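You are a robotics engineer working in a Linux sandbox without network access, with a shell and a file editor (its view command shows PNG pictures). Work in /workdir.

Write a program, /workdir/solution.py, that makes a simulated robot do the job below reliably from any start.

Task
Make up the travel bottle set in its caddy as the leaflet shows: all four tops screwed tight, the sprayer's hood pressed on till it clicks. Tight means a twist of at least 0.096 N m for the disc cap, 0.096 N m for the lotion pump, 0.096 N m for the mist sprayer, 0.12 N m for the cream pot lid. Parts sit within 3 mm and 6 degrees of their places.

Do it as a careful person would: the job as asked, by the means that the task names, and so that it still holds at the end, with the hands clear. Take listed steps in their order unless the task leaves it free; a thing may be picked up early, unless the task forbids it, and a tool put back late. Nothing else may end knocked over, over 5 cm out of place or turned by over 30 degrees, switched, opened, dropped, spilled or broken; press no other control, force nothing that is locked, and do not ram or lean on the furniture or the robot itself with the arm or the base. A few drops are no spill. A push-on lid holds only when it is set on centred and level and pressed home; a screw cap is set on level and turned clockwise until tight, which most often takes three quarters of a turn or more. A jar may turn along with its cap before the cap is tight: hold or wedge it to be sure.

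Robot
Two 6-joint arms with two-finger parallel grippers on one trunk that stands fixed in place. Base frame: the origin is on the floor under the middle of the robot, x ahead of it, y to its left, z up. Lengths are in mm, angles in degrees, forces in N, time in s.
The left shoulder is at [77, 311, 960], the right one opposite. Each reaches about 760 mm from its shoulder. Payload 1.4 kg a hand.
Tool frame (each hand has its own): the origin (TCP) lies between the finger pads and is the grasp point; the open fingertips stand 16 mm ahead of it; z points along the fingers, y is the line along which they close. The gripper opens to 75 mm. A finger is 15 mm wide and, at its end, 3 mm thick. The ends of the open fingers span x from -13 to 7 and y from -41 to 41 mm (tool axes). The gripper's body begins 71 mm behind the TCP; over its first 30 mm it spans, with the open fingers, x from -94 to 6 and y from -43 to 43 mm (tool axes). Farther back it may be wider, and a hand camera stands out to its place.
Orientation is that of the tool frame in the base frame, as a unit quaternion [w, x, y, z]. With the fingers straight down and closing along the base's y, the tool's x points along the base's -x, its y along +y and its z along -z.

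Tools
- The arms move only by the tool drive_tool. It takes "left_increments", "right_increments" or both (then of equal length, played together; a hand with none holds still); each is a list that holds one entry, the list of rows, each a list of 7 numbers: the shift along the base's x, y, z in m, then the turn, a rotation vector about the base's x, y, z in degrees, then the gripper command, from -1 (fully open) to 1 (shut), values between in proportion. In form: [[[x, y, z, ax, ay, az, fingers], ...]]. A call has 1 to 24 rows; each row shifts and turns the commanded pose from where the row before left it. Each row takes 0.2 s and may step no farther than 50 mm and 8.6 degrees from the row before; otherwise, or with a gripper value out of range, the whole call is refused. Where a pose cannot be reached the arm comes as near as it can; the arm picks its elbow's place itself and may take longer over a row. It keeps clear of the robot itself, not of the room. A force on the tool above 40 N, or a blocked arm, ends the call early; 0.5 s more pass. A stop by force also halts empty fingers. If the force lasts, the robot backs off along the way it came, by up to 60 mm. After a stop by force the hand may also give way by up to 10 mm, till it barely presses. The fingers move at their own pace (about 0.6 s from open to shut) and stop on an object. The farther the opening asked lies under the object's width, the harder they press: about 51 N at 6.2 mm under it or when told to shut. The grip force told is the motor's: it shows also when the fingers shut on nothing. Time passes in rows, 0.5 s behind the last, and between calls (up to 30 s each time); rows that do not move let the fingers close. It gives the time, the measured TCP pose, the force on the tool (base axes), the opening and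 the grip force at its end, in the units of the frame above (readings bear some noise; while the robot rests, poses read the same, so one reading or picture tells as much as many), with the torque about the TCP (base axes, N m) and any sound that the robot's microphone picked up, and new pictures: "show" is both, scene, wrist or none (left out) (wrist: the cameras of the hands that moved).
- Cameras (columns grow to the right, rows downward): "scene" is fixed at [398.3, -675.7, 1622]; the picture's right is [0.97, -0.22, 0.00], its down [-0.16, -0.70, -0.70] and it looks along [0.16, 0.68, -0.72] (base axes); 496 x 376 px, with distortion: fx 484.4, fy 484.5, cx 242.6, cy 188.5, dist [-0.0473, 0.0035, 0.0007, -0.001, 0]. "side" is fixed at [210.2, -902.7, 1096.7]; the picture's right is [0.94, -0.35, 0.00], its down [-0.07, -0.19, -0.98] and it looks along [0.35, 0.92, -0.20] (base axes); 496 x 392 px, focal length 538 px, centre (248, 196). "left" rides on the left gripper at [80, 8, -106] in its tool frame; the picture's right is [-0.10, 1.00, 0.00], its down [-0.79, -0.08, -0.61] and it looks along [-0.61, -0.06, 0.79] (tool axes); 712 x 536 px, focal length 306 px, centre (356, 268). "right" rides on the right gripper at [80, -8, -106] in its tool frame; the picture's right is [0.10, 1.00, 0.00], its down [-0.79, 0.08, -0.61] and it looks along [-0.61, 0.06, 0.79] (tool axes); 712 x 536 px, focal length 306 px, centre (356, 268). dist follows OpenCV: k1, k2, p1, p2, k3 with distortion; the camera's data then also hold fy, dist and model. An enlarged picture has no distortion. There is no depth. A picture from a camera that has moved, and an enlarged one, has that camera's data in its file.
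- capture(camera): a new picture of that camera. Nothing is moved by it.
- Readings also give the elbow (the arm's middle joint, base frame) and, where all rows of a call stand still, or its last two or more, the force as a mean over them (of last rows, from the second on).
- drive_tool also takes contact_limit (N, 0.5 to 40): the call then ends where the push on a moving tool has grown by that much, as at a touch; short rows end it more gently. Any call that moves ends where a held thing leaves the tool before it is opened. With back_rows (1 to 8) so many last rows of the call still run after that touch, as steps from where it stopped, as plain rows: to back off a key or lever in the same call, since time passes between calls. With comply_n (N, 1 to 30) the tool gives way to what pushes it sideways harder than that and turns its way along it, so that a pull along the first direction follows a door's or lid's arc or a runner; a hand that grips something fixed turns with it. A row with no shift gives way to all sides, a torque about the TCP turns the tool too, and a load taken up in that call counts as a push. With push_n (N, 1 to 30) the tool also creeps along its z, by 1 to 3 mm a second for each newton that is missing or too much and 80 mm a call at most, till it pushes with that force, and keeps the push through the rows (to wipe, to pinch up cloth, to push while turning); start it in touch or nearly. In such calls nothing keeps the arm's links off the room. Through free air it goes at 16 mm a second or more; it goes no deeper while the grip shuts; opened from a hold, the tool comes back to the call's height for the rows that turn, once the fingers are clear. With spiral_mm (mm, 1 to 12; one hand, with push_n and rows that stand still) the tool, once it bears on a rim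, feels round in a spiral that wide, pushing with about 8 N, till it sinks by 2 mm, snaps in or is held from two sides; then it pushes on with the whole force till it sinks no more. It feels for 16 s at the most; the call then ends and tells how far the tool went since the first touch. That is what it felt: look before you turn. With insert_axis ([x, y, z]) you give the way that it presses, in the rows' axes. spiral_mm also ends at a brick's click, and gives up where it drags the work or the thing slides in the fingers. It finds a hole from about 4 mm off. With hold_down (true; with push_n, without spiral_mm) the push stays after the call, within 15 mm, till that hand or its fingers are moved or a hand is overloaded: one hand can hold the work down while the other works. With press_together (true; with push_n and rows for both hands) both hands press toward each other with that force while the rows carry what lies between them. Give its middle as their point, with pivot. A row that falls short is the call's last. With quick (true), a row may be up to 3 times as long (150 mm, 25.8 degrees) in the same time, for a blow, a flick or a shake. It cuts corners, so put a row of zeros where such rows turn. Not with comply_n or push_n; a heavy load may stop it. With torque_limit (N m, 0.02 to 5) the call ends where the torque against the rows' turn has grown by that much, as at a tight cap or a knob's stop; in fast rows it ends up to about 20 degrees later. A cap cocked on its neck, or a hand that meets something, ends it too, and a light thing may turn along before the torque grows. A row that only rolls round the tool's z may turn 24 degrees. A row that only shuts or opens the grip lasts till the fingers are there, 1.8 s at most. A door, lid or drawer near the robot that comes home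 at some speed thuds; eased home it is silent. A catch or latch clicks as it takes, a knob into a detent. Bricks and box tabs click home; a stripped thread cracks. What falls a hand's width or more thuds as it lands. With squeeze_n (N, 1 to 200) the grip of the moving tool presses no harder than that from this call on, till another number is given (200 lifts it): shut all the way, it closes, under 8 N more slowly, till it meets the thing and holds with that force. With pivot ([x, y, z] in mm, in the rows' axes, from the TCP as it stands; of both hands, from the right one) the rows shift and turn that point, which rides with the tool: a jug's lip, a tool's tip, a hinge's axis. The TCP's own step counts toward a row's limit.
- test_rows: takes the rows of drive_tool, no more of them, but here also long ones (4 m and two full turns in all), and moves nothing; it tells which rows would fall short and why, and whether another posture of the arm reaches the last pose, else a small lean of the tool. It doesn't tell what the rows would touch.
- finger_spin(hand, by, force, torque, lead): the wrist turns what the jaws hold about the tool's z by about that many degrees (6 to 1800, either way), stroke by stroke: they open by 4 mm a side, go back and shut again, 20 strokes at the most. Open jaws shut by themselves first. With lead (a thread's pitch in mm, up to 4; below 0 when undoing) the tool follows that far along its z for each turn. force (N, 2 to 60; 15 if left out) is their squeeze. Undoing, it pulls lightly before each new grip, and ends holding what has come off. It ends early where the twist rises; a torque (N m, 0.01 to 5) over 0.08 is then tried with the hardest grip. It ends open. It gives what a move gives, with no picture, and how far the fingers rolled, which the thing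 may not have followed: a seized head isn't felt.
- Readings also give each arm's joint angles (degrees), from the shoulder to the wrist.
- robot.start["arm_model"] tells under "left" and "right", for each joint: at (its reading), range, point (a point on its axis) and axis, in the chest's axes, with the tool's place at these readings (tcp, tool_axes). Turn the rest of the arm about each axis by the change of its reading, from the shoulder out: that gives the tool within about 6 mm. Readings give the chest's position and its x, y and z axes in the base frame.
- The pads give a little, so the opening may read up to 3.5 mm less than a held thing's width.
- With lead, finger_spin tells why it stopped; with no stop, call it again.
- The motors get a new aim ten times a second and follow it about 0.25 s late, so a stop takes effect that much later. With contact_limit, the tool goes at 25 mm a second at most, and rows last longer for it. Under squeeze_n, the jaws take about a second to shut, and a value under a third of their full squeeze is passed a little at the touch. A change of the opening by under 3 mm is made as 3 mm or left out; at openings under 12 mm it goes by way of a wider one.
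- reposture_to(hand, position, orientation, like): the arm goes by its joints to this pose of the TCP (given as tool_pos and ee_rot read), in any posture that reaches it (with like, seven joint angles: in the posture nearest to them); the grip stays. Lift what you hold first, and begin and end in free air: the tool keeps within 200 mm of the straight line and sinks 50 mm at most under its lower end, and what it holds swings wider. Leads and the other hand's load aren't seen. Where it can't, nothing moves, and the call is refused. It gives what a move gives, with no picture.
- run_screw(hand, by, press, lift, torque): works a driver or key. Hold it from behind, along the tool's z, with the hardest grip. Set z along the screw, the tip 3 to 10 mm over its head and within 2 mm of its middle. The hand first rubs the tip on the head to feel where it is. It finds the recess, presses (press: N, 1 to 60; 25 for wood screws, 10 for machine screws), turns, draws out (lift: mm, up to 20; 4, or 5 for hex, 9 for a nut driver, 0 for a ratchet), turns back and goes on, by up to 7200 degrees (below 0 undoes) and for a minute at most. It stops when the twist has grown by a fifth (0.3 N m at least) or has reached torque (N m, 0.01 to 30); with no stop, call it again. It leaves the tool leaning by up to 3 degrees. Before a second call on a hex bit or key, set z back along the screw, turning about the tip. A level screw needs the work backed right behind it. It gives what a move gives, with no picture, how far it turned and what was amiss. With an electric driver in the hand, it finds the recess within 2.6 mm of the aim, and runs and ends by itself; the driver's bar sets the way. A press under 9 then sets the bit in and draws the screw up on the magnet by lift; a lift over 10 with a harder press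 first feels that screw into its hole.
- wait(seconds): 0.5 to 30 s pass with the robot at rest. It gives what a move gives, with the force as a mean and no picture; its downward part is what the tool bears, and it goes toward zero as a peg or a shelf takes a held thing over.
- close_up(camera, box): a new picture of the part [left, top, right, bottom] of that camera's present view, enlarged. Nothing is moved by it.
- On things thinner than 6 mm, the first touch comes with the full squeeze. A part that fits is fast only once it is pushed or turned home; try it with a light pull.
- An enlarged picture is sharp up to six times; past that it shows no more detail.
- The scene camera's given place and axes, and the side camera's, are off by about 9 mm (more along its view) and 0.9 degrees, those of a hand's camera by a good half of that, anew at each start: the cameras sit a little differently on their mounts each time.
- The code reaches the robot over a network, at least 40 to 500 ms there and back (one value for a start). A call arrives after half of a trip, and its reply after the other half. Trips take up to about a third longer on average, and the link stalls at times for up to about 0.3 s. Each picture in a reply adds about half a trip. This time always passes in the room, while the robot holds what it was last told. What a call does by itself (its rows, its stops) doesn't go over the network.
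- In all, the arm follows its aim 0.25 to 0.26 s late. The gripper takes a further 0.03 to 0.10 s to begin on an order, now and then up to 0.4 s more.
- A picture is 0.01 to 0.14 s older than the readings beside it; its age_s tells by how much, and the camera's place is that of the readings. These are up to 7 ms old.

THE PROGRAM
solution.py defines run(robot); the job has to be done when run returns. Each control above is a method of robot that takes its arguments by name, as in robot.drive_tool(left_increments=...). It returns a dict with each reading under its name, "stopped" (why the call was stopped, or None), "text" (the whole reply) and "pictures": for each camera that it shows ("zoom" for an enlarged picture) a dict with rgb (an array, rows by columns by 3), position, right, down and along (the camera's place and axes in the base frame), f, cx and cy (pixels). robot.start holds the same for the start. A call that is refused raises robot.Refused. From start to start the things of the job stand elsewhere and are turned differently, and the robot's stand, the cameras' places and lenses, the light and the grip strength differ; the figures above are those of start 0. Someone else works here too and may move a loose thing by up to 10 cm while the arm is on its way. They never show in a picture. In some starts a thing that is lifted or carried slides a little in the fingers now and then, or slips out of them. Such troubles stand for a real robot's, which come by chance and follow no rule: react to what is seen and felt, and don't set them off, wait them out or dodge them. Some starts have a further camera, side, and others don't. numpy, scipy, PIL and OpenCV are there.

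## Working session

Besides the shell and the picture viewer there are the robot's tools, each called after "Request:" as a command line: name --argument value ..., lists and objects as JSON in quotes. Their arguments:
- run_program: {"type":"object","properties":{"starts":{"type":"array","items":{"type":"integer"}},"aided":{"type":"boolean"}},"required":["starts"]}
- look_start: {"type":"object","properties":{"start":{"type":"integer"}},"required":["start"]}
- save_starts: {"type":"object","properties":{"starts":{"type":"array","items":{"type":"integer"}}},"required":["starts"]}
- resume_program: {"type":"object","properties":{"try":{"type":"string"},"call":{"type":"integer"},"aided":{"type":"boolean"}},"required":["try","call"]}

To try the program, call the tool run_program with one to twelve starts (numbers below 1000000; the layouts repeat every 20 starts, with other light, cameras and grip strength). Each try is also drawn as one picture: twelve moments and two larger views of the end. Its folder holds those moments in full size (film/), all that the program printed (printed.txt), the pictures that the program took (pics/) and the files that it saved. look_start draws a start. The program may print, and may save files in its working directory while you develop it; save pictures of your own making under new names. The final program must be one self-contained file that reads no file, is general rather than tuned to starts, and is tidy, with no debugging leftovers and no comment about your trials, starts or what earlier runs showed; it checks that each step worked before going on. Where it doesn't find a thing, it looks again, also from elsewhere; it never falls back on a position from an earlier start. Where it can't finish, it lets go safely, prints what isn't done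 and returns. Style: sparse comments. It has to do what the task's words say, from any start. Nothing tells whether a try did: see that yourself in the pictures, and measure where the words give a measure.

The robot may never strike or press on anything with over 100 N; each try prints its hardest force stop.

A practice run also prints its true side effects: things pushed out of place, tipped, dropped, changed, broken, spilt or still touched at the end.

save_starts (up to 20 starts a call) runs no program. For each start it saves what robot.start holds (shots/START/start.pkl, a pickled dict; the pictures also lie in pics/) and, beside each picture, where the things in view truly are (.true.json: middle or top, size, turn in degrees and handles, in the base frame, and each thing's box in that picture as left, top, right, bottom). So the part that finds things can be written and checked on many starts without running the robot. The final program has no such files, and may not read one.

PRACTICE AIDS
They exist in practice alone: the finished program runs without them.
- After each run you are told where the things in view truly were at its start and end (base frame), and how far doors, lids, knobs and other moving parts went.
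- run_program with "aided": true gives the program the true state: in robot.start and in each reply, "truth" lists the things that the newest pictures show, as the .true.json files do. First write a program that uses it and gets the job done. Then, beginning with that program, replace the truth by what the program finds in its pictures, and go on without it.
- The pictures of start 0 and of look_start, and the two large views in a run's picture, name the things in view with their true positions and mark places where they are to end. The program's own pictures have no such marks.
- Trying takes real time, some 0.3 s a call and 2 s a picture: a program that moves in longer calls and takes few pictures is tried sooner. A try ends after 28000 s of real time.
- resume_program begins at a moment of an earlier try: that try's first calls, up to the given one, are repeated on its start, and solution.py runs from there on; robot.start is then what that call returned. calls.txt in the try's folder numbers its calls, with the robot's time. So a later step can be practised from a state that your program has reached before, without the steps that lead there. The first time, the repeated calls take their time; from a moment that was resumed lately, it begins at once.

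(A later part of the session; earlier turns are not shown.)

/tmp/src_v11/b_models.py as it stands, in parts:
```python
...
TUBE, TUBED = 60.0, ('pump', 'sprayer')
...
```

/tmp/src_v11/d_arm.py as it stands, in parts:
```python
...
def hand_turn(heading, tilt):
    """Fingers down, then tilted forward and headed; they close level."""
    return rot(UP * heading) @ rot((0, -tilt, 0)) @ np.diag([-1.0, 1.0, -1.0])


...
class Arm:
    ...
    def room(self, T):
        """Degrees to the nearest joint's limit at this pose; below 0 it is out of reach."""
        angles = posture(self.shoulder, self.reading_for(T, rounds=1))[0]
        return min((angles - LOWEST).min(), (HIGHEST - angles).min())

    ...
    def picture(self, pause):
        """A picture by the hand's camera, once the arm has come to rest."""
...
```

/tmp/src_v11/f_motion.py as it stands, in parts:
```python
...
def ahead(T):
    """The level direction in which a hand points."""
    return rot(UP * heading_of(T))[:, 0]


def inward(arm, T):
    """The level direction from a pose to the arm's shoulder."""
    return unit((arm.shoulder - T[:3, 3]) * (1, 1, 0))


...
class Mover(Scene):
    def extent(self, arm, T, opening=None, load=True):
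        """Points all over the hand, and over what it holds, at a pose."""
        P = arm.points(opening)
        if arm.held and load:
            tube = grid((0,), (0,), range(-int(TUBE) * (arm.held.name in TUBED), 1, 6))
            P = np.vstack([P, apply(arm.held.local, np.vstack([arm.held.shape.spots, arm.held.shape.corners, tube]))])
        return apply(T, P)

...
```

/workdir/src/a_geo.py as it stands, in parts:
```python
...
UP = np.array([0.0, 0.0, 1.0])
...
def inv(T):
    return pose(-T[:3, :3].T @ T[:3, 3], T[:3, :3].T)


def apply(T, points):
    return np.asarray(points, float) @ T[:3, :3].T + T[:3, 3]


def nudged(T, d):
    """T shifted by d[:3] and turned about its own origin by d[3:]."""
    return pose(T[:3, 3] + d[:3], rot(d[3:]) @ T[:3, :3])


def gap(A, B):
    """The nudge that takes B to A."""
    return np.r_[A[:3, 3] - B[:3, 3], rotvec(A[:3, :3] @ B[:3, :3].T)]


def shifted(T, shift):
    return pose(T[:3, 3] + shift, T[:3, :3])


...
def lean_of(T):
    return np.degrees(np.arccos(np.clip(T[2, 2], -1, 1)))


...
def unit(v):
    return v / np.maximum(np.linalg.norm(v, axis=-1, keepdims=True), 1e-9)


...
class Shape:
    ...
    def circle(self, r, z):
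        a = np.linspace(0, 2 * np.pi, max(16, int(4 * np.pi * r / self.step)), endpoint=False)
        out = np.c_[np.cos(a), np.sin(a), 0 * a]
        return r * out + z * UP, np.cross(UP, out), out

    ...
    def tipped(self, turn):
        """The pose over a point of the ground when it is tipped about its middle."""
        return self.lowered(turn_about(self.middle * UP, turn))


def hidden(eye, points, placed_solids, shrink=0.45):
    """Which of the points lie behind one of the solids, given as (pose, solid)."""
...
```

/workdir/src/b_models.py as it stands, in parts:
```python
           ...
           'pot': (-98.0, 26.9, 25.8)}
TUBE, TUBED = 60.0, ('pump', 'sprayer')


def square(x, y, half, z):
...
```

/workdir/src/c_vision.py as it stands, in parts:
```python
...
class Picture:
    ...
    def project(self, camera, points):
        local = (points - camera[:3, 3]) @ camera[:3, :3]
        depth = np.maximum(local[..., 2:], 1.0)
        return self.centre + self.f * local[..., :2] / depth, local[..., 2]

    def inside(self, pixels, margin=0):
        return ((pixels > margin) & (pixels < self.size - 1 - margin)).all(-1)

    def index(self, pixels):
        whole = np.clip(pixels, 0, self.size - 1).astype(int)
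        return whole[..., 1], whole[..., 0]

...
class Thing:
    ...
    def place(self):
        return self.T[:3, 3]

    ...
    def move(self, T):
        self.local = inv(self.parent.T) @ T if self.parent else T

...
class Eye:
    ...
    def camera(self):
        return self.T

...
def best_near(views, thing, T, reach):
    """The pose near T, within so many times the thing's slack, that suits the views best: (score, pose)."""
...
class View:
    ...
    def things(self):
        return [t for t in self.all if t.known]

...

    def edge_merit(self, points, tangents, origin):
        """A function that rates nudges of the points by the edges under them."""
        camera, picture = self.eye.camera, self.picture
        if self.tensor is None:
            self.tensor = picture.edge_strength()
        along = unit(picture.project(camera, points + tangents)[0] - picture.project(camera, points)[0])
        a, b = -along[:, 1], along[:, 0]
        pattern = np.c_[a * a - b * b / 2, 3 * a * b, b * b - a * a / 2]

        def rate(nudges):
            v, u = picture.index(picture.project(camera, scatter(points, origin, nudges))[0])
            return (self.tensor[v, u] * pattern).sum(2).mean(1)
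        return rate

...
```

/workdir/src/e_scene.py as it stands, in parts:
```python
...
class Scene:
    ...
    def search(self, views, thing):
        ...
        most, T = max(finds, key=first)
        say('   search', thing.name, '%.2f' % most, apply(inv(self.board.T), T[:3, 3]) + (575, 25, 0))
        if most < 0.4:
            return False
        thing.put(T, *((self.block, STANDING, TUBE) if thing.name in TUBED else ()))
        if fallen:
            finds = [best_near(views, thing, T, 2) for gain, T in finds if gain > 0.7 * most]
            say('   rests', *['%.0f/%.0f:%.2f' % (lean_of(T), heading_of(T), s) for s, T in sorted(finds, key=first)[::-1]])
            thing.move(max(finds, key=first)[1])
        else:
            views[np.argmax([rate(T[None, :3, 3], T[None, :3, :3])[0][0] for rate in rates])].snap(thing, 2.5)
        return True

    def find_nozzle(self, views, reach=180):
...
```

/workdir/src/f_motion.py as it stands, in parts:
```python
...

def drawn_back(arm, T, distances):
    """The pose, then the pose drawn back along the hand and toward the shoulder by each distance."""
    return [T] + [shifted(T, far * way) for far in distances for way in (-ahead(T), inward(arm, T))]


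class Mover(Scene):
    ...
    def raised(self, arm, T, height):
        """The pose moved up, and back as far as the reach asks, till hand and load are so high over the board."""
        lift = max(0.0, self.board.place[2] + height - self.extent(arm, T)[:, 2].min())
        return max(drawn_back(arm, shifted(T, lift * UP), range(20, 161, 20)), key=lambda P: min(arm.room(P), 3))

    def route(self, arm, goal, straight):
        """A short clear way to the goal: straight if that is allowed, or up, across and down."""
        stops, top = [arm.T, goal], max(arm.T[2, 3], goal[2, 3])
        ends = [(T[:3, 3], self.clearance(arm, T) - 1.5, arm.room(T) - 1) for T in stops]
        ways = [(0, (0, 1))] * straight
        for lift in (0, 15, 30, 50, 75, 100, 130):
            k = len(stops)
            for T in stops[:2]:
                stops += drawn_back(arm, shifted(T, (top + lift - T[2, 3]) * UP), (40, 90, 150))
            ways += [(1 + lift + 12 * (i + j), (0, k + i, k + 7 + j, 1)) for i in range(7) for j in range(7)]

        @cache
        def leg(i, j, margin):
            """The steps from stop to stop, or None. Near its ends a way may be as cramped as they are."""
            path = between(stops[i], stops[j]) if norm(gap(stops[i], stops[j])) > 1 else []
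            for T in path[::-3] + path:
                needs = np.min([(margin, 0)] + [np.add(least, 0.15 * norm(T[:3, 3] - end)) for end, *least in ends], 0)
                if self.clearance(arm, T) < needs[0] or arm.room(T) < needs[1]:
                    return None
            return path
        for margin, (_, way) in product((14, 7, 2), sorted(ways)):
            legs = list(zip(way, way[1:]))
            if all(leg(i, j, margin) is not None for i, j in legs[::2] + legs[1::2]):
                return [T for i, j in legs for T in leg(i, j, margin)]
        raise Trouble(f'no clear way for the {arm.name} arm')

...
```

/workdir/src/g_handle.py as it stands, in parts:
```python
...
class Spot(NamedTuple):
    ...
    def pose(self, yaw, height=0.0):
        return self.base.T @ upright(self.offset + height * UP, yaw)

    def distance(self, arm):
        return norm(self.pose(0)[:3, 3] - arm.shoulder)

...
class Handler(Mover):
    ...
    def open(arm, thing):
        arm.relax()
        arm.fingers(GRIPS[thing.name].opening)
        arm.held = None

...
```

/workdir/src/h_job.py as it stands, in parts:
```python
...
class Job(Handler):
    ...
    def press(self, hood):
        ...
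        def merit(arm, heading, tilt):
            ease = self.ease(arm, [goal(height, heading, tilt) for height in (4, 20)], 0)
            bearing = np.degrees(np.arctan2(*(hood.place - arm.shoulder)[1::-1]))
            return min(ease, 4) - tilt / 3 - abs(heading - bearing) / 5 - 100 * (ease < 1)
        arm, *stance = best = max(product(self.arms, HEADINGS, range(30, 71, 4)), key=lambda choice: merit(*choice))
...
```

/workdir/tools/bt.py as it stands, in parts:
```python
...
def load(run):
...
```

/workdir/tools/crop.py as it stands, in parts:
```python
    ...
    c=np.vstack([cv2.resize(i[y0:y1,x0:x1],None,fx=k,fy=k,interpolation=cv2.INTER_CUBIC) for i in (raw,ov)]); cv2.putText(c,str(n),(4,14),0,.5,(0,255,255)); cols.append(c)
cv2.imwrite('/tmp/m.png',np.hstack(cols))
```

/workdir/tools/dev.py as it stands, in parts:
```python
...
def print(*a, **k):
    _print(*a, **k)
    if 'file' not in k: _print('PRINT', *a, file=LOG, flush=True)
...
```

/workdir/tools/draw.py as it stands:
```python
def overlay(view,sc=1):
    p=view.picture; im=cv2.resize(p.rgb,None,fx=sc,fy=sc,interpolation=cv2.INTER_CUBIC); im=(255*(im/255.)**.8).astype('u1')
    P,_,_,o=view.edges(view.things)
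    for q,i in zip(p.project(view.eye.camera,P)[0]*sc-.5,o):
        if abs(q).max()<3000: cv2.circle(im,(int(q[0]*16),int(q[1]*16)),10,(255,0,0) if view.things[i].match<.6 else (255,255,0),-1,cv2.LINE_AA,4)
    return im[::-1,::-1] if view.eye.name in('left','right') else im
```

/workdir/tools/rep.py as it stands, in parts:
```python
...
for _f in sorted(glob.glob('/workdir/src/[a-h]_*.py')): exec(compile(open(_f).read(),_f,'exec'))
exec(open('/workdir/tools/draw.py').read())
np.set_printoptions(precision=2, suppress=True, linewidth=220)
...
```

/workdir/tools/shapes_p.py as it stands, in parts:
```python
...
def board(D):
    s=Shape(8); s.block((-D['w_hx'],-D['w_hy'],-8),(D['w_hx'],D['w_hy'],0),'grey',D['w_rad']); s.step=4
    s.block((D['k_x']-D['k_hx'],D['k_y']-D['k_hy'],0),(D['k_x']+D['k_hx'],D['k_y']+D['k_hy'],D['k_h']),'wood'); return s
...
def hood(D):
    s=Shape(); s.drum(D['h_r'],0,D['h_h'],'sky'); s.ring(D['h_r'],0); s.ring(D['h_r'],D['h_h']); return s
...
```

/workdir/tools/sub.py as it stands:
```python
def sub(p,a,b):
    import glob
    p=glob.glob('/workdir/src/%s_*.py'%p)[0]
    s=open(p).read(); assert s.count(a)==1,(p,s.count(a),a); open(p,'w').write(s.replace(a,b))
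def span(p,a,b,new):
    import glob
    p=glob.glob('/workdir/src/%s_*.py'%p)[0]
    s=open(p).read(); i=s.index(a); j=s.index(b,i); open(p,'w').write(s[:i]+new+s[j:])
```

```bash
cd /workdir; cat > /tmp/h2.py <<'E'
import sys; sys.path.insert(0,'/workdir/tools')
from rep import *
name=sys.argv[1]; rows=[]; shape={'hood':hood_shape,'lid':lid_shape,'disc':disc_shape}[name]()
for f in sorted(glob.glob('/tmp/hol_*.pkl')):
    for r in pickle.load(open(f,'rb')):
        if r['name']!=name: continue
        cs=[]
        for cam,rgb,f,c,white,solids in r['crops']:
            p=apply(inv(cam),apply(r['T'],shape.middle)); q=c+f*p[:2]/p[2]; h=f/p[2]*(30 if name=='lid' else 23)
            M=np.array([[-h/40,0,q[0]+h-.5],[0,-h/40,q[1]+h-.5]]); cs.append(cv2.warpAffine(rgb,M,(80,80),flags=cv2.INTER_CUBIC|cv2.WARP_INVERSE_MAP))
        im=np.hstack(cs)[:,:,::-1].copy(); cv2.putText(im,'%s:%d %d'%(r['run'][-3:],r['k'],r['truth']['tilt']),(2,10),0,.4,(0,255,255)); rows.append((r['truth']['tilt'],im))
rows=[im for _,im in sorted(rows,key=first)]
while len(rows)%3: rows.append(0*rows[0])
n=len(rows)//3; cv2.imwrite('/tmp/m.png',np.hstack([np.vstack(rows[k*n:k*n+n]) for k in range(3)]))
E
sleep 200; cat /tmp/bash_jobs.1000/9c58b7a351a0/rc; tail -n 12 /tmp/o0 /tmp/o1; python /tmp/h2.py hood
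```

```text
==> /tmp/o0 <==
033_start202 0 hood 0 180.0 180 [-0.8  0.8 -0.3]
033_start202 0 lid 0 -90.0 0 [-0.   0.   0.2]
033_start202 0 disc 0 -90.0 0 [0.1 0.1 0.2]
033_start202 1 hood 180 -88.0 180 [ 0.   0.7 -0.3]
033_start202 2 hood 90 2.0 90 [-0.1  0.3 -0. ]
033_start202 5 hood 0 -94.0 180 [-0.2  0.7 -0.3]
033_start202 6 disc 90 -175.0 90 [ 0.6 -0.3 -0.2]
033_start202 7 disc 0 7.0 0 [ 0.3 -0.6  0.2]
033_start202 13 lid 180 6.0 180 [0.8 0.2 0.2]
033_start202 16 hood 90 -5.0 90 [-0.5 -0.2 -0. ]
033_start202 17 hood 0 -165.0 180 [-0.5 -0.4 -0.3]
033_start202 17 lid 180 10.0 180 [0.6 0.7 0.2]

==> /tmp/o1 <==
033_start208 7 disc 90 -168.0 90 [ 0.4  0.4 -0.2]
033_start208 8 disc 180 10.0 180 [-0.8 -0.5  0.2]
033_start208 9 disc 94 -174.0 90 [-0.5 -0.6 -0.2]
033_start208 10 disc 90 2.0 90 [-0.2 -0.3 -0.2]
033_start208 12 disc 0 167.0 0 [-0.7  0.1  0.2]
033_start215 0 hood 0 180.0 180 [-0.5  0.9 -0.3]
033_start215 0 lid 0 -90.0 180 [-0.2  0.3  0.2]
033_start215 0 disc 0 -90.0 0 [ 0.2 -0.3  0.2]
033_start215 6 disc 0 -94.0 0 [-0.1  0.2  0.2]
033_start215 7 lid 0 -89.0 180 [ 0.3 -0.1  0.2]
033_start215 8 hood 0 158.0 180 [ 0.2  0.9 -0.3]
033_start215 9 hood 90 3.0 90 [-0.2 -0.  -0. ]cat: /tmp/bash_jobs.1000/9c58b7a351a0/rc: No such file or directory
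```

View /tmp/m.png

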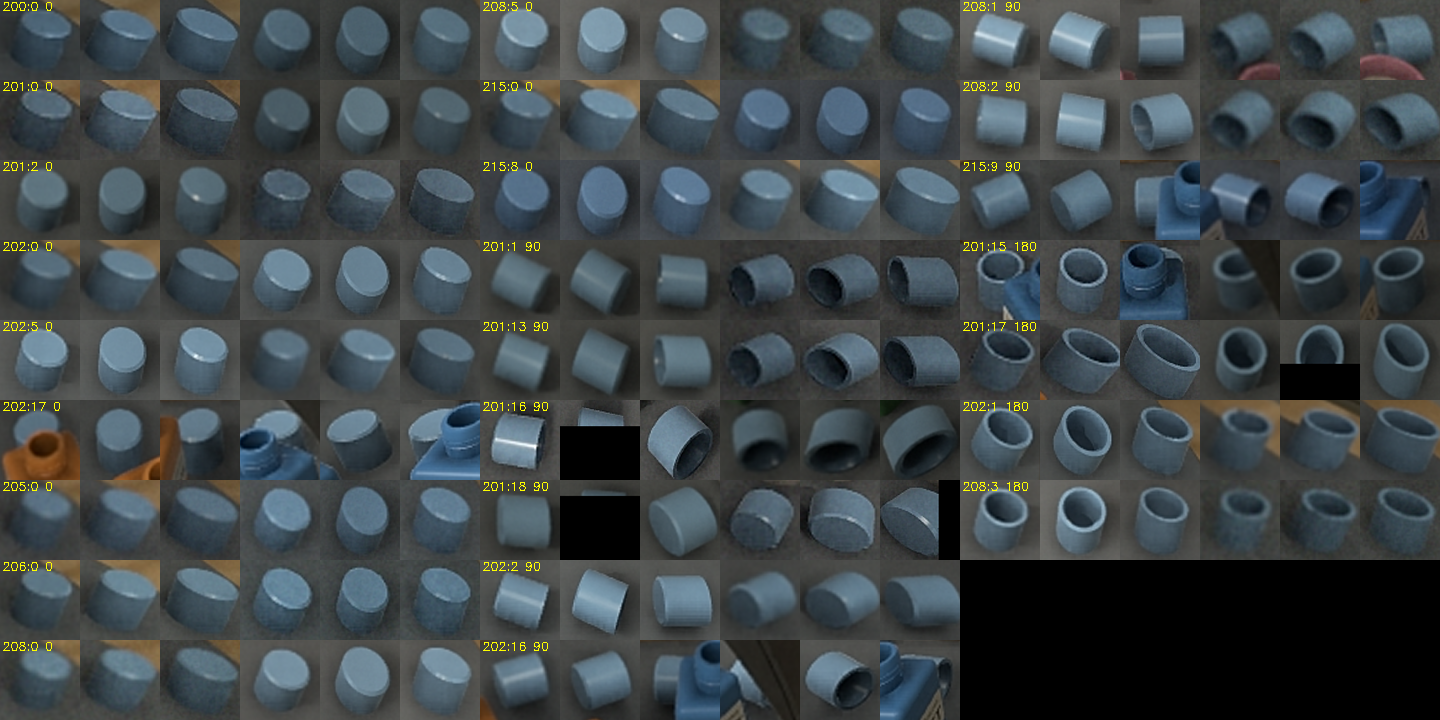

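```bash
cd /workdir; cat > /tmp/h3.py <<'E'
import sys; sys.path.insert(0,'/workdir/tools')
from rep import *
for name in sys.argv[1:]:
  shape={'hood':hood_shape,'lid':lid_shape,'disc':disc_shape}[name](); R,H=shape.corners[:,0].max(),shape.corners[:,2].max(); rows=[]
  for f in sorted(glob.glob('/tmp/hol_*.pkl')):
    for r in pickle.load(open(f,'rb')):
        if r['name']!=name: continue
        T=r['T']; s=''
        for z,sg in ((0,-1),(H,1)):
            vals=[]
            for cam,rgb,f,c,white,solids in r['crops']:
                cosv=unit(cam[:3,3]-apply(T,(0,0,z)))@T[:3,2]*sg
                if cosv<.3: continue
                a=np.linspace(0,2*np.pi,24,endpoint=False); ring=np.c_[np.cos(a),np.sin(a),0*a]
                P=apply(T,np.vstack([k*R*ring for k in (.2,.4,.55,.65,.88)])+z*UP)
                p=apply(inv(cam),P); q=(c+f*p[:,:2]/p[:,2:]-.5).astype('f4')
                if hidden(cam[:3,3],P,solids,-2).any() or (q<2).any() or (q>(709,533)).any(): continue
                b=np.log(cv2.GaussianBlur(rgb.astype('f4'),(0,0),.7)+4).mean(2); b=cv2.remap(b,q[None,:,0],q[None,:,1],cv2.INTER_LINEAR)[0]
                vals.append((b[96:].mean()-b[:96].mean(),b[:96].std()))
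            if vals: v=np.array(vals); s+=' | z%d n%d dark %s sd %s'%(z,len(v),v[:,0].round(2),v[:,1].round(2))
        rows.append((r['truth']['tilt'],'%s %s:%d true %d/%d est %.0f/%.0f'%(name,r['run'][-3:],r['k'],r['truth']['tilt'],r['truth']['yaw'],lean_of(T),np.degrees(np.arctan2(*T[1::-1,2])))+s))
  for _,s in sorted(rows,key=first): print(s)
E
cat /tmp/bash_jobs.1000/9c58b7a351a0/rc; python /tmp/h3.py hood lid;  python /tmp/h2.py lid
```

```text
hood 200:0 true 0/180 est 180/-34 | z0 n6 dark [-0.05 -0.01 -0.03 -0.02 -0.   -0.04] sd [0.03 0.01 0.01 0.02 0.01 0.01]
hood 201:0 true 0/180 est 180/21 | z0 n6 dark [-0.06 -0.02 -0.07 -0.05 -0.   -0.04] sd [0.02 0.01 0.02 0.01 0.01 0.01]
hood 201:2 true 0/-176 est 180/-102 | z0 n6 dark [-0.06 -0.04 -0.05 -0.04 -0.07 -0.05] sd [0.01 0.01 0.02 0.02 0.02 0.03]
hood 202:0 true 0/180 est 180/-121 | z0 n6 dark [-0.07 -0.02 -0.05 -0.03 -0.   -0.02] sd [0.01 0.01 0.01 0.   0.01 0.01]
hood 202:5 true 0/-94 est 180/-108 | z0 n6 dark [-0.04 -0.02 -0.03 -0.1  -0.03 -0.06] sd [0.01 0.01 0.01 0.02 0.01 0.01]
hood 202:17 true 0/-165 est 180/143 | z0 n2 dark [-0.13 -0.1 ] sd [0.01 0.02]
hood 205:0 true 0/180 est 180/-57 | z0 n6 dark [-0.12 -0.05 -0.07 -0.02 -0.01 -0.03] sd [0.02 0.01 0.01 0.01 0.02 0.01]
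hood 206:0 true 0/180 est 180/-59 | z0 n6 dark [-0.05 -0.03 -0.05 -0.03 -0.01 -0.04] sd [0.01 0.01 0.01 0.01 0.02 0.02]
hood 208:0 true 0/180 est 180/157 | z0 n6 dark [-0.09 -0.05 -0.07 -0.05 -0.01 -0.03] sd [0.02 0.02 0.02 0.01 0.01 0.01]
hood 208:5 true 0/-49 est 180/25 | z0 n6 dark [-0.01 -0.03 -0.04 -0.08 -0.07 -0.05] sd [0.01 0.01 0.01 0.02 0.02 0.02]
hood 215:0 true 0/180 est 180/-86 | z0 n6 dark [-0.04 -0.02 -0.04 -0.03 -0.02 -0.03] sd [0.01 0.01 0.01 0.01 0.01 0.01]
hood 215:8 true 0/158 est 180/-23 | z0 n6 dark [-0.03 -0.02 -0.02 -0.08 -0.05 -0.04] sd [0.01 0.02 0.01 0.01 0.01 0.01]
hood 201:1 true 90/174 est 90/85
hood 201:13 true 90/180 est 90/91
hood 201:16 true 90/-36 est 90/-125
hood 201:18 true 90/22 est 90/113
hood 202:2 true 90/2 est 90/92
hood 202:16 true 90/-5 est 90/-96
hood 208:1 true 90/-175 est 90/96
hood 208:2 true 90/-165 est 90/107
hood 215:9 true 90/3 est 90/-89
hood 201:15 true 180/45 est 180/52 | z0 n2 dark [0.52 0.91] sd [0.19 0.3 ]
hood 201:17 true 180/141 est 180/98 | z0 n5 dark [0.59 0.54 0.49 1.04 0.56] sd [0.19 0.25 0.19 0.38 0.29]
hood 202:1 true 180/-88 est 180/152 | z0 n6 dark [0.61 0.81 0.49 0.4  0.4  0.49] sd [0.23 0.28 0.15 0.11 0.14 0.15]
hood 208:3 true 180/-134 est 180/71 | z0 n6 dark [0.66 0.81 0.4  0.4  0.45 0.46] sd [0.31 0.31 0.14 0.15 0.18 0.17]
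lid 200:0 true 0/-90 est 180/-51 | z0 n4 dark [-0.02 -0.02 -0.01 -0.  ] sd [0.01 0.01 0.01 0.01]
lid 201:0 true 0/-90 est 180/-92 | z0 n4 dark [-0.02 -0.   -0.01  0.  ] sd [0.01 0.01 0.01 0.  ]
lid 202:0 true 0/-90 est 0/-20 | z16 n4 dark [-0.04 -0.03  0.01  0.  ] sd [0.   0.   0.01 0.01]
lid 205:0 true 0/-90 est 180/-123 | z0 n4 dark [-0.06 -0.03 -0.01  0.  ] sd [0.01 0.01 0.01 0.01]
lid 206:0 true 0/-90 est 180/14 | z0 n5 dark [-0.03 -0.02 -0.   -0.    0.  ] sd [0.01 0.01 0.01 0.02 0.01]
lid 208:0 true 0/-90 est 180/68 | z0 n4 dark [-0.05 -0.04  0.    0.  ] sd [0.01 0.01 0.01 0.01]
lid 215:0 true 0/-90 est 180/-24 | z0 n4 dark [-0.03 -0.02 -0.    0.  ] sd [0.   0.01 0.01 0.01]
lid 215:7 true 0/-89 est 180/35 | z0 n6 dark [-0.02 -0.01  0.01 -0.01  0.    0.01] sd [0.01 0.01 0.01 0.01 0.   0.01]
lid 201:10 true 180/-161 est 180/-92 | z0 n4 dark [0.09 0.19 0.16 0.19] sd [0.14 0.15 0.08 0.16]
lid 202:13 true 180/6 est 180/-151 | z0 n3 dark [0.15 0.05 0.24] sd [0.17 0.15 0.25]
lid 202:17 true 180/10 est 180/45 | z0 n4 dark [0.17 0.11 0.27 0.4 ] sd [0.15 0.17 0.25 0.28]
lid 205:1 true 180/-149 est 180/51 | z0 n4 dark [0.11 0.12 0.19 0.22] sd [0.12 0.13 0.14 0.18]
lid 206:1 true 180/-159 est 180/20 | z0 n5 dark [0.1  0.07 0.12 0.24 0.25] sd [0.12 0.13 0.13 0.15 0.2 ]cat: /tmp/bash_jobs.1000/9c58b7a351a0/rc: No such file or directory
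```

View /tmp/m.png

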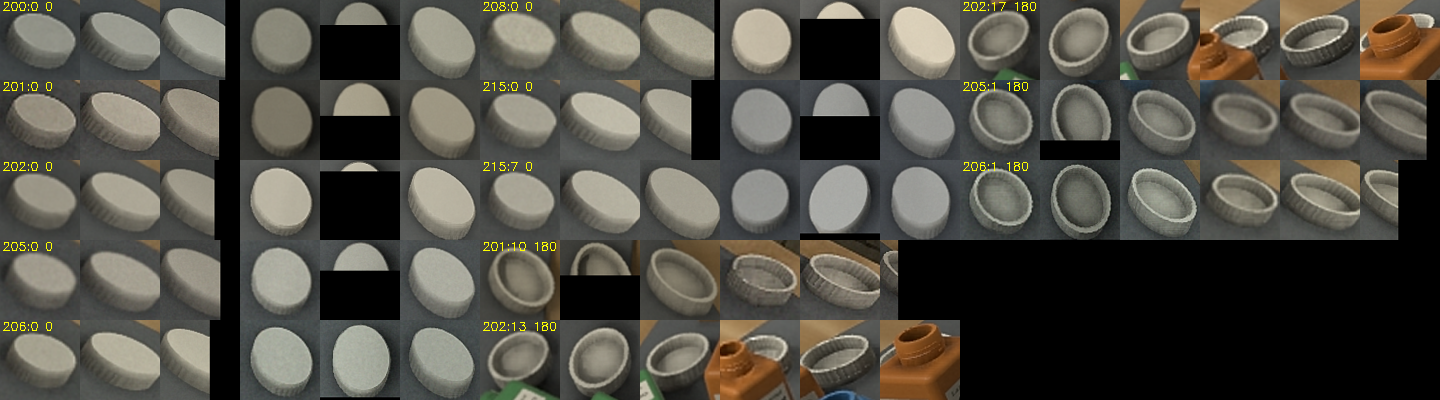

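```bash
cd /workdir; sed -i 's/hidden(cam\[:3,3\],P,solids,-2)/hidden(cam[:3,3],P,[s for s in solids if s[1].radius<250],-2)/; s/if cosv<.3/if cosv<.2/; s/b\[:96\].std()))/b[:96].std(),cosv))/; s/v\[:,1\].round(2))/v[:,1].round(2))+" cos %s"%v[:,2].round(1)/' /tmp/h3.py; cat /tmp/bash_jobs.1000/9c58b7a351a0/rc; python /tmp/h3.py hood disc | grep -v "hood.*true 0/" | cut -c1-260
```

```text
hood 201:1 true 90/174 est 90/85 | z0 n1 dark [0.13] sd [0.16] cos [0.2] | z25 n3 dark [0.32 0.49 0.23] sd [0.14 0.36 0.22] cos [0.6 0.7 0.4]
hood 201:13 true 90/180 est 90/91 | z25 n4 dark [-0.02  0.27  0.43  0.47] sd [0.11 0.14 0.39 0.18] cos [0.3 0.7 0.8 0.6]
hood 201:16 true 90/-36 est 90/-125 | z25 n4 dark [0.2  0.59 0.79 0.54] sd [0.29 0.38 0.57 0.54] cos [0.5 0.7 0.7 0.7]
hood 201:18 true 90/22 est 90/113 | z25 n3 dark [-0.03  0.04  0.  ] sd [0.04 0.06 0.06] cos [0.5 0.8 0.8]
hood 202:2 true 90/2 est 90/92 | z25 n4 dark [0.04 0.13 0.08 0.12] sd [0.05 0.06 0.06 0.06] cos [0.3 0.6 0.8 0.5]
hood 202:16 true 90/-5 est 90/-96 | z0 n1 dark [0.05] sd [0.08] cos [0.3] | z25 n1 dark [0.4] sd [0.46] cos [0.7]
hood 208:1 true 90/-175 est 90/96 | z0 n1 dark [0.21] sd [0.11] cos [0.3] | z25 n2 dark [0.17 0.2 ] sd [0.13 0.18] cos [0.5 0.6]
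hood 208:2 true 90/-165 est 90/107 | z25 n4 dark [0.06 0.37 0.53 0.38] sd [0.15 0.2  0.36 0.37] cos [0.4 0.7 0.8 0.7]
hood 215:9 true 90/3 est 90/-89 | z0 n1 dark [0.06] sd [0.06] cos [0.3] | z25 n2 dark [0.37 0.46] sd [0.25 0.39] cos [0.5 0.6]
hood 201:15 true 180/45 est 180/52 | z0 n2 dark [0.52 0.91] sd [0.19 0.3 ] cos [0.8 0.7]
hood 201:17 true 180/141 est 180/98 | z0 n5 dark [0.59 0.54 0.49 1.04 0.56] sd [0.19 0.25 0.19 0.38 0.29] cos [0.6 0.6 0.7 0.9 0.8]
hood 202:1 true 180/-88 est 180/152 | z0 n6 dark [0.61 0.81 0.49 0.4  0.4  0.49] sd [0.23 0.28 0.15 0.11 0.14 0.15] cos [0.8 0.9 0.6 0.5 0.5 0.5]
hood 208:3 true 180/-134 est 180/71 | z0 n6 dark [0.66 0.81 0.4  0.4  0.45 0.46] sd [0.31 0.31 0.14 0.15 0.18 0.17] cos [0.8 0.9 0.7 0.6 0.6 0.6]
disc 200:0 true 0/-90 est 0/-21 | z24 n6 dark [-0.49 -0.56 -0.6  -0.61 -0.71 -0.58] sd [0.03 0.02 0.01 0.02 0.01 0.01] cos [0.7 0.6 0.7 0.9 0.9 0.8]
disc 201:0 true 0/-90 est 0/-178 | z24 n6 dark [-0.54 -0.59 -0.6  -0.6  -0.62 -0.58] sd [0.03 0.03 0.02 0.01 0.01 0.01] cos [0.7 0.6 0.7 0.9 0.9 0.8]
disc 202:0 true 0/-90 est 0/-155 | z24 n6 dark [-0.42 -0.52 -0.57 -0.66 -0.66 -0.62] sd [0.04 0.02 0.01 0.01 0.01 0.01] cos [0.7 0.6 0.7 0.9 0.9 0.8]
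disc 202:7 true 0/7 est 0/-99 | z24 n6 dark [-0.54 -0.67 -0.53 -0.36 -0.43 -0.45] sd [0.02 0.02 0.03 0.04 0.03 0.03] cos [0.7 0.8 0.7 0.6 0.6 0.6]
disc 205:0 true 0/-90 est 0/-100 | z24 n6 dark [-0.35 -0.44 -0.5  -0.58 -0.68 -0.58] sd [0.04 0.03 0.02 0.02 0.02 0.01] cos [0.7 0.6 0.7 0.9 0.9 0.8]
disc 206:0 true 0/-90 est 0/-57 | z24 n6 dark [-0.49 -0.58 -0.57 -0.68 -0.7  -0.64] sd [0.03 0.02 0.01 0.02 0.02 0.02] cos [0.7 0.6 0.7 0.8 0.9 0.8]
disc 208:0 true 0/-90 est 0/160 | z24 n6 dark [-0.36 -0.43 -0.51 -0.58 -0.67 -0.57] sd [0.03 0.03 0.02 0.02 0.01 0.01] cos [0.7 0.6 0.7 0.9 0.9 0.8]
disc 208:12 true 0/167 est 0/102 | z24 n3 dark [-0.54 -0.68 -0.5 ] sd [0.04 0.05 0.06] cos [0.8 0.9 0.5]
disc 215:0 true 0/-90 est 0/-38 | z24 n6 dark [-0.47 -0.5  -0.57 -0.58 -0.71 -0.59] sd [0.03 0.02 0.01 0.02 0.01 0.01] cos [0.7 0.6 0.7 0.8 0.9 0.8]
disc 215:6 true 0/-94 est 0/-102 | z24 n6 dark [-0.41 -0.44 -0.5  -0.5  -0.65 -0.49] sd [0.04 0.03 0.02 0.03 0.01 0.02] cos [0.6 0.6 0.6 0.8 0.8 0.6]
disc 201:4 true 90/-172 est 90/-86 | z24 n2 dark [-0.08  0.14] sd [0.1  0.12] cos [0.3 0.8]
disc 201:5 true 90/164 est 90/80 | z0 n1 dark [0.05] sd [0.09] cos [0.8]
disc 202:6 true 90/-175 est 90/-86 | z0 n3 dark [0.72 0.87 0.52] sd [0.31 0.44 0.37] cos [0.6 0.7 0.5] | z24 n1 dark [0.01] sd [0.03] cos [0.2]
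disc 208:7 true 90/-168 est 90/-78 | z0 n4 dark [0.06 0.64 0.75 0.46] sd [0.29 0.37 0.47 0.39] cos [0.3 0.7 0.7 0.6]
disc 208:10 true 90/2 est 90/93 | z0 n1 dark [0.86] sd [0.56] cos [0.8]
disc 208:9 true 94/-174 est 90/-86 | z24 n2 dark [0.07 0.14] sd [0.09 0.14] cos [0.4 0.8]
disc 200:1 true 180/-6 est 180/-106 | z0 n3 dark [0.82 1.07 1.29] sd [0.17 0.34 0.32] cos [0.8 0.7 0.6]
disc 201:3 true 180/28 est 180/-173 | z0 n4 dark [0.92 0.79 1.16 1.34] sd [0.32 0.25 0.33 0.33] cos [0.8 0.9 0.6 0.6]
disc 206:7 true 180/-21 est 180/-101 | z0 n6 dark [0.85 0.93 0.8  1.01 1.09 1.  ] sd [0.2  0.31 0.21 0.29 0.35 0.33] cos [0.7 0.7 0.7 0.8 0.8 0.8]
disc 208:8 true 180/10 est 180/126 | z0 n3 dark [0.81 1.07 1.2 ] sd [0.19 0.38 0.33] cos [0.9 0.6 0.5]cat: /tmp/bash_jobs.1000/9c58b7a351a0/rc: No such file or directory
```

```bash
cd /workdir; python - <<'E'
import sys; sys.path.insert(0,'/workdir/tools')
from sub import *
sub('c','''    def edge_merit(self, points, tangents, origin):''','''    def mouth(self, cap):
        """Above 0 where the cap's foot, and not its top, looks hollow: darker than the rim, and unevenly so."""
        (radius, _, top), eye, picture, total = cap.shape.corners.max(0), self.eye.camera[:3, 3], self.picture, 0
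        solids = self.eye.solids() + [s for t in self.things[1:] if t is not cap for s in t.solids()]
        rings = np.multiply.outer((0.2, 0.4, 0.55, 0.65, 0.88), cap.shape.circle(radius, 0)[0])
        for z, side in ((0, 1), (top, -1)):
            P = apply(cap.T, rings + z * UP)
            pixels, facing = picture.project(self.eye.camera, P)[0], side * unit(P[0, 0] - eye) @ cap.T[:3, 2]
            if facing > 0.3 and picture.inside(pixels).all() and not hidden(eye, P.reshape(-1, 3), solids, -2).any():
                bright = np.log(picture.smooth[picture.index(pixels)] + 4).mean(2)
                hollow = bright[-1].mean() - bright[:-1].mean() + bright[:-1].std()
                total += side * facing ** 2 * (hollow - HOLLOW[cap.name])
        return total

    def edge_merit(self, points, tangents, origin):''')
sub('b',"""TUBE, TUBED = 60.0, ('pump', 'sprayer')
""","""TUBE, TUBED = 60.0, ('pump', 'sprayer')
HOLLOW = {'disc': 0.55, 'hood': 0.23, 'lid': 0.1}  # the shade from which on a cap's end is its open one
""")
sub('e','''            thing.move(max(finds, key=first)[1])
        else:''','''            thing.move(max(finds, key=first)[1])
            say('   mouth', thing.name in HOLLOW and [round(view.mouth(thing), 2) for view in views])
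            if thing.name in HOLLOW and sum(view.mouth(thing) for view in views) + 0.01 * thing.T[2, 2] < 0:
                thing.move(best_near(views, thing, thing.T @ thing.shape.tipped((0, 180, 0)), 1)[1])
        else:''')
# routing
sub('f','''def drawn_back(arm, T, distances):
    """The pose, then the pose drawn back along the hand and toward the shoulder by each distance."""
    return [T] + [shifted(T, far * way) for far in distances for way in (-ahead(T), inward(arm, T))]
''','''def bearing(arm, T):
    return np.degrees(np.arctan2(*-inward(arm, T)[1::-1]))


def drawn_back(arm, T, distances):
    """The pose; drawn back along the hand and toward the shoulder by each distance; turned to an easier stance."""
    easing = gap(pose(T[:3, 3], hand_turn(bearing(arm, T), 40)), T)
    eased = [nudged(shifted(T, far * inward(arm, T)), share * easing) for share in (0.5, 1) for far in (0, 80)]
    return [T] + [shifted(T, far * way) for far in distances for way in (-ahead(T), inward(arm, T))] + eased
''')
sub('f','''        lift = max(0.0, self.board.place[2] + height - self.extent(arm, T)[:, 2].min())
        return max(drawn_back(arm, shifted(T, lift * UP), range(20, 161, 20)), key=lambda P: min(arm.room(P), 3))
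''','''        poses = [shifted(P, max(0.0, self.board.place[2] + height - self.extent(arm, P)[:, 2].min()) * UP)
                 for P in drawn_back(arm, T, range(20, 161, 20))]
        return max(poses, key=lambda P: min(arm.room(P), 3))
''')
sub('f','''            k = len(stops)
            for T in stops[:2]:
                stops += drawn_back(arm, shifted(T, (top + lift - T[2, 3]) * UP), (40, 90, 150))
            ways += [(1 + lift + 12 * (i + j), (0, k + i, k + 7 + j, 1)) for i in range(7) for j in range(7)]
''','''            ups, downs = (drawn_back(arm, shifted(T, (top + lift - T[2, 3]) * UP), (40, 90, 150)) for T in stops[:2])
            k, n = len(stops), len(ups)
            ways += [(1 + lift + 12 * (i + j), (0, k + i, k + n + j, 1)) for i in range(n) for j in range(n)]
            stops += ups + downs
''')
sub('h','''            bearing = np.degrees(np.arctan2(*(hood.place - arm.shoulder)[1::-1]))
            return min(ease, 4) - tilt / 3 - abs(heading - bearing) / 5 - 100 * (ease < 1)''','''            return min(ease, 4) - tilt / 3 - abs(heading - bearing(arm, hood.T)) / 5 - 100 * (ease < 1)''')
E
cat /tmp/bash_jobs.1000/9c58b7a351a0/rc; ls /tmp/hol_*; grep -n "TROUBLE" runs/033_start*/log.txt | cut -c1-150 | awk -F: '{print $1":"$2, $3,$4}' | sed 's/runs.033_start//; s/.log.txt//' | head -70
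```

```text
/tmp/hol_033_start200.pkl
/tmp/hol_033_start201.pkl
/tmp/hol_033_start202.pkl
/tmp/hol_033_start205.pkl
/tmp/hol_033_start206.pkl
/tmp/hol_033_start208.pkl
/tmp/hol_033_start215.pkl
200:71 TROUBLE disc no clear way for the left arm 
200:72 TROUBLE disc no clear way for the left arm 
200:73 TROUBLE disc no clear way for the left arm 
201:166 TROUBLE disc no clear way for the left arm 
201:179 TROUBLE disc no clear way for the left arm 
201:189 TROUBLE disc no clear way for the left arm 
201:194 TROUBLE pot the pot is not where it was 
201:291 TROUBLE lid the lid has fallen over and could not be stood up 
201:300 TROUBLE lid the lid has fallen over and could not be stood up 
201:309 TROUBLE lid the lid has fallen over and could not be stood up 
201:336 TROUBLE hood no clear way for the right arm 
201:477 TROUBLE hood no clear way for the right arm 
201:490 TROUBLE hood no clear way for the right arm 
202:217 TROUBLE disc no clear way for the right arm 
202:278 TROUBLE green no clear way for the left arm 
202:288 TROUBLE green no clear way for the left arm 
202:298 TROUBLE green no clear way for the left arm 
202:381 TROUBLE lid the lid has fallen over and could not be stood up 
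202:390 TROUBLE lid the lid has fallen over and could not be stood up 
202:399 TROUBLE lid the lid has fallen over and could not be stood up 
203:235 TROUBLE hood no clear way for the right arm 
203:278 TROUBLE hood the hood is not where it was 
203:373 TROUBLE disc the disc has fallen over and could not be stood up 
203:382 TROUBLE disc the disc has fallen over and could not be stood up 
203:391 TROUBLE disc the disc has fallen over and could not be stood up 
203:418 TROUBLE hood no clear way for the right arm 
203:499 TROUBLE hood no clear way for the right arm 
205:54 TROUBLE lid the lid has fallen over and could not be stood up 
205:63 TROUBLE lid the lid has fallen over and could not be stood up 
205:72 TROUBLE lid the lid has fallen over and could not be stood up 
205:98 TROUBLE pot the pot has fallen over and could not be stood up 
205:107 TROUBLE pot the pot has fallen over and could not be stood up 
205:116 TROUBLE pot the pot has fallen over and could not be stood up 
205:193 TROUBLE blue no clear way for the left arm 
205:194 TROUBLE blue no clear way for the left arm 
205:195 TROUBLE blue no clear way for the left arm 
206:54 TROUBLE lid the lid has fallen over and could not be stood up 
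206:63 TROUBLE lid the lid has fallen over and could not be stood up 
206:72 TROUBLE lid the lid has fallen over and could not be stood up 
206:98 TROUBLE pot the pot has fallen over and could not be stood up 
206:107 TROUBLE pot the pot has fallen over and could not be stood up 
206:116 TROUBLE pot the pot has fallen over and could not be stood up 
206:153 TROUBLE disc no clear way for the right arm 
206:171 TROUBLE disc no clear way for the right arm 
206:172 TROUBLE disc no clear way for the right arm 
208:127 TROUBLE hood no clear way for the right arm 
208:336 TROUBLE disc no clear way for the left arm 
208:349 TROUBLE disc no clear way for the left arm 
208:412 TROUBLE pot no clear way for the left arm 
208:424 TROUBLE pot the pot has fallen over and could not be stood up 
208:433 TROUBLE pot the pot has fallen over and could not be stood up 
215:116 TROUBLE orange the orange has fallen over and could not be stood up 
215:125 TROUBLE orange the orange has fallen over and could not be stood up 
215:134 TROUBLE orange the orange has fallen over and could not be stood up 
215:139 TROUBLE disc the disc is not where it was 
215:198 TROUBLE hood the right arm was stopped  stopped in row 14 (right hand)
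215:254 TROUBLE hood no place to set the hood down 
215:267 TROUBLE hood the left arm was stopped  out of reach
215:269 TROUBLE hood the left arm was stopped  out of reach
215:272 TROUBLE blue the left arm was stopped  out of reach
215:274 TROUBLE blue the left arm was stopped  out of reach
215:276 TROUBLE blue the left arm was stopped  out of reach
215:280 TROUBLE disc the left arm was stopped  out of reach
215:282 TROUBLE disc the left arm was stopped  out of reach
215:284 TROUBLE disc the left arm was stopped  out of reachcat: /tmp/bash_jobs.1000/9c58b7a351a0/rc: No such file or directory
```

```bash
cd /workdir; sed -n '192,200p;236,290p' runs/033_start215/log.txt | grep -v "est-true" | cut -c1-230
```

```text
      hold hood 0.7 0 match 0.94 -> 0.95 0 [-0.57 -0.05  0.53 -0.05  0.31  0.  ]
      hold hood 6 0 match 0.94 -> 0.95 -0.15 [-0.55 -0.05  0.49 -0.13  0.45  0.01]
      taken hood [-0.57 -0.05  0.53 -0.05  0.31  0.  ]
TOPPLE hood right 20 [ -85. -200.    0.] 61
  #265 drive_tool stopped: stopped in row 14 (right hand): the held thing left the tool; the commanded pose is now the measured one {'stopped in row 14 (right hand)': 'the held thing left the tool; the commanded pose is now the me
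TROUBLE hood the right arm was stopped: stopped in row 14 (right hand): the held thing left the tool; the commanded pose is now the measured one
DROPPED hood
#271 t=671 look right innov [-0.07  0.03 -0.08  0.02  0.07  0.  ] all 0.86 board:0.93/165 0.9s
   review caddy 0.80/6.0 0.82/4423 block 0.66/5.8 0.96/918 green 0.73/4.7 0.89/1109 orange 0.76/5.3 0.94/935 blue 0.82/5.2 0.91/1356 pot 0.81/5.6 0.84/1633 disc 0.74/6.0 0.98/675 lid 0.93/6.8 0.87/989 hood 0.93/4.4 0.86/653 spraye
INVERT hood
#324 t=849 look left innov [-0.55  1.15  0.98 -0.25 -0.05  0.12] all 0.86 board:0.85/13 hood:0.91/101[ 0.1 -0.7 -0.   0.   0.   1. ] 1.0s
#326 t=852 look left innov [ 0.27  0.31 -0.1   0.13  0.1  -0.  ] all 0.79 board:1.00/4 hood:0.99/101[ 0.  -1.2 -0.   0.   0.   1.2] 1.1s
      closed hood 24.8 [-0.32 -0.09  0.62  0.05 -0.13  0.29]
#330 t=858 look left innov [-0.29 -0.32 -0.42 -0.02  0.01 -0.05] all 0.81 board:1.00/1 hood:1.00/93[-0.4 -0.2 -0.7 -0.1 -0.  -0.1] 0.8s
      hold hood 0.7 0 match 1.00 -> 0.94 0 [-0.14  0.45 -0.17 -0.19 -0.08 -0.06]
      hold hood 6 0 match 1.00 -> 1.00 -0.15 [-0.09  0.67  0.16 -1.9  -0.09 -0.07]
      taken hood [-0.14  0.45 -0.17 -0.19 -0.08 -0.06]
#333 t=872 look left innov [-0.49  0.94 -0.09 -0.05  0.03 -0.05] all 0.90 board:0.97/70 hood:0.05/91[-0.5  0.9 -0.1 -0.   0.  -0.1] 0.9s
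      hold hood 0.7 0 match 0.05 -> 0.44 0 [-0.04 -2.82 -0.84 -0.09  0.01 -0.01]
      hold hood 6 0 match 0.05 -> 0.35 -0.15 [-0.04 -3.09 -0.97 -1.81  0.06 -0.04]
      hold hood 6 18 match 0.05 -> 0.90 0.02 [ 0.04 -3.78 -6.81 -2.77  0.08  0.06]
SLID hood [ 0.03 -3.78 -6.81 -2.77  0.08  0.06]
TROUBLE hood no place to set the hood down
#340 t=887 look left innov [ 0.19  0.46 -0.31 -0.01 -0.    0.07] all 0.88 board:0.99/214 hood:0.57/93[ 0.2  0.5 -0.4  0.   0.   0.1] 1.2s
#342 t=891 look left innov [-0.3  -0.51 -0.24 -0.01  0.06  0.01] all 0.91 board:1.00/139 hood:0.59/93[-0.3 -0.5 -0.2 -0.  -0.  -0. ] 1.2s
#344 t=894 look left innov [ 0.01 -0.04  0.22 -0.12 -0.04 -0.07] all 0.89 board:1.00/74 hood:0.55/93[-0.  -0.1  0.1 -0.1 -0.1 -0.1] 1.1s
#347 t=903 look right innov [ 0.11 -0.23 -0.15 -0.   -0.01 -0.1 ] all 0.85 board:0.97/204 1.3s
#349 t=906 look right innov [ 0.13  0.06 -0.13 -0.    0.02 -0.03] all 0.86 board:0.92/147 1.4s
#351 t=910 look right innov [-0.03 -0.26  0.14 -0.02  0.06 -0.09] all 0.87 board:1.00/85 1.3s
   review caddy 0.81/5.6 0.81/4014 block 0.65/6.4 0.96/984 green 0.72/4.7 0.88/1110 orange 0.77/5.4 0.94/937 blue 0.84/5.1 0.91/1269 pot 0.81/5.7 0.82/1712 disc 0.73/6.0 0.97/678 lid 0.93/6.8 0.90/990 sprayer 0.40/6.6 0.91/831 pum
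   review caddy 0.80/5.6 0.81/4021 block 0.65/6.4 0.96/984 green 0.72/4.7 0.88/1110 orange 0.76/5.4 0.94/938 blue 0.84/5.1 0.91/1270 pot 0.81/5.7 0.82/1712 disc 0.73/6.0 0.97/678 lid 0.93/6.8 0.89/989 sprayer 0.40/6.6 0.91/831 pum
  #352 drive_tool stopped: None {'left hand out of reach, approached as far as the arm can': 'row 17 (row 17: the arm would meet the other arm; short by 21.0 mm and 0.0 degrees)'}
TROUBLE hood the left arm was stopped: out of reach
  #356 drive_tool stopped: None {'left hand out of reach, approached as far as the arm can': 'row 1 (row 1: the arm would meet the other arm; short by 19.0 mm and 0.0 degrees)'}
TROUBLE hood the left arm was stopped: out of reach
TRIAL blue
  #360 drive_tool stopped: None {'left hand out of reach, approached as far as the arm can': 'row 1 (row 1: the arm would meet the other arm; short by 19.0 mm and 0.0 degrees)'}
TROUBLE blue the left arm was stopped: out of reach
  #364 drive_tool stopped: None {'left hand out of reach, approached as far as the arm can': 'row 1 (row 1: the arm would meet the other arm; short by 20.0 mm and 0.0 degrees)'}
TROUBLE blue the left arm was stopped: out of reach
  #368 drive_tool stopped: None {'left hand out of reach, approached as far as the arm can': 'row 1 (row 1: the arm would meet the other arm; short by 20.0 mm and 0.0 degrees)'}
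TROUBLE blue the left arm was stopped: out of reach
TRIAL disc
  #369 drive_tool stopped: None {'left hand out of reach, approached as far as the arm can': 'row 1 (row 1: the arm would meet the other arm; short by 3.0 mm and 0.0 degrees)'}
  #372 drive_tool stopped: None {'left hand out of reach, approached as far as the arm can': 'row 1 (row 1: the arm would meet the other arm; short by 18.0 mm and 0.0 degrees)'}
TROUBLE disc the left arm was stopped: out of reach
  #376 drive_tool stopped: None {'left hand out of reach, approached as far as the arm can': 'row 1 (row 1: the arm would meet the other arm; short by 20.0 mm and 0.0 degrees)'}
TROUBLE disc the left arm was stopped: out of reach
  #380 drive_tool stopped: None {'left hand out of reach, approached as far as the arm can': 'row 1 (row 1: the arm would meet the other arm; short by 19.0 mm and 0.0 degrees)'}
TROUBLE disc the left arm was stopped: out of reach
  #383 drive_tool stopped: None {'left hand out of reach, approached as far as the arm can': 'row 1 (row 1: the arm would meet the other arm; short by 20.0 mm and 0.0 degrees)'}
PRINT The left hand is not clear: the left arm was stopped: out of reach.
  #385 drive_tool stopped: None {'right hand out of reach, approached as far as the arm can': 'row 1 (row 1: the arm would meet the other arm; short by 19.0 mm and 0.0 degrees)'}
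PRINT The right hand is not clear: the right arm was stopped: out of reach.
PRINT pot 90->0; orange FAILED; disc ?->0; lid 0->0; hood ?->0; hood FAILED; blue FAILED; disc FAILED
```

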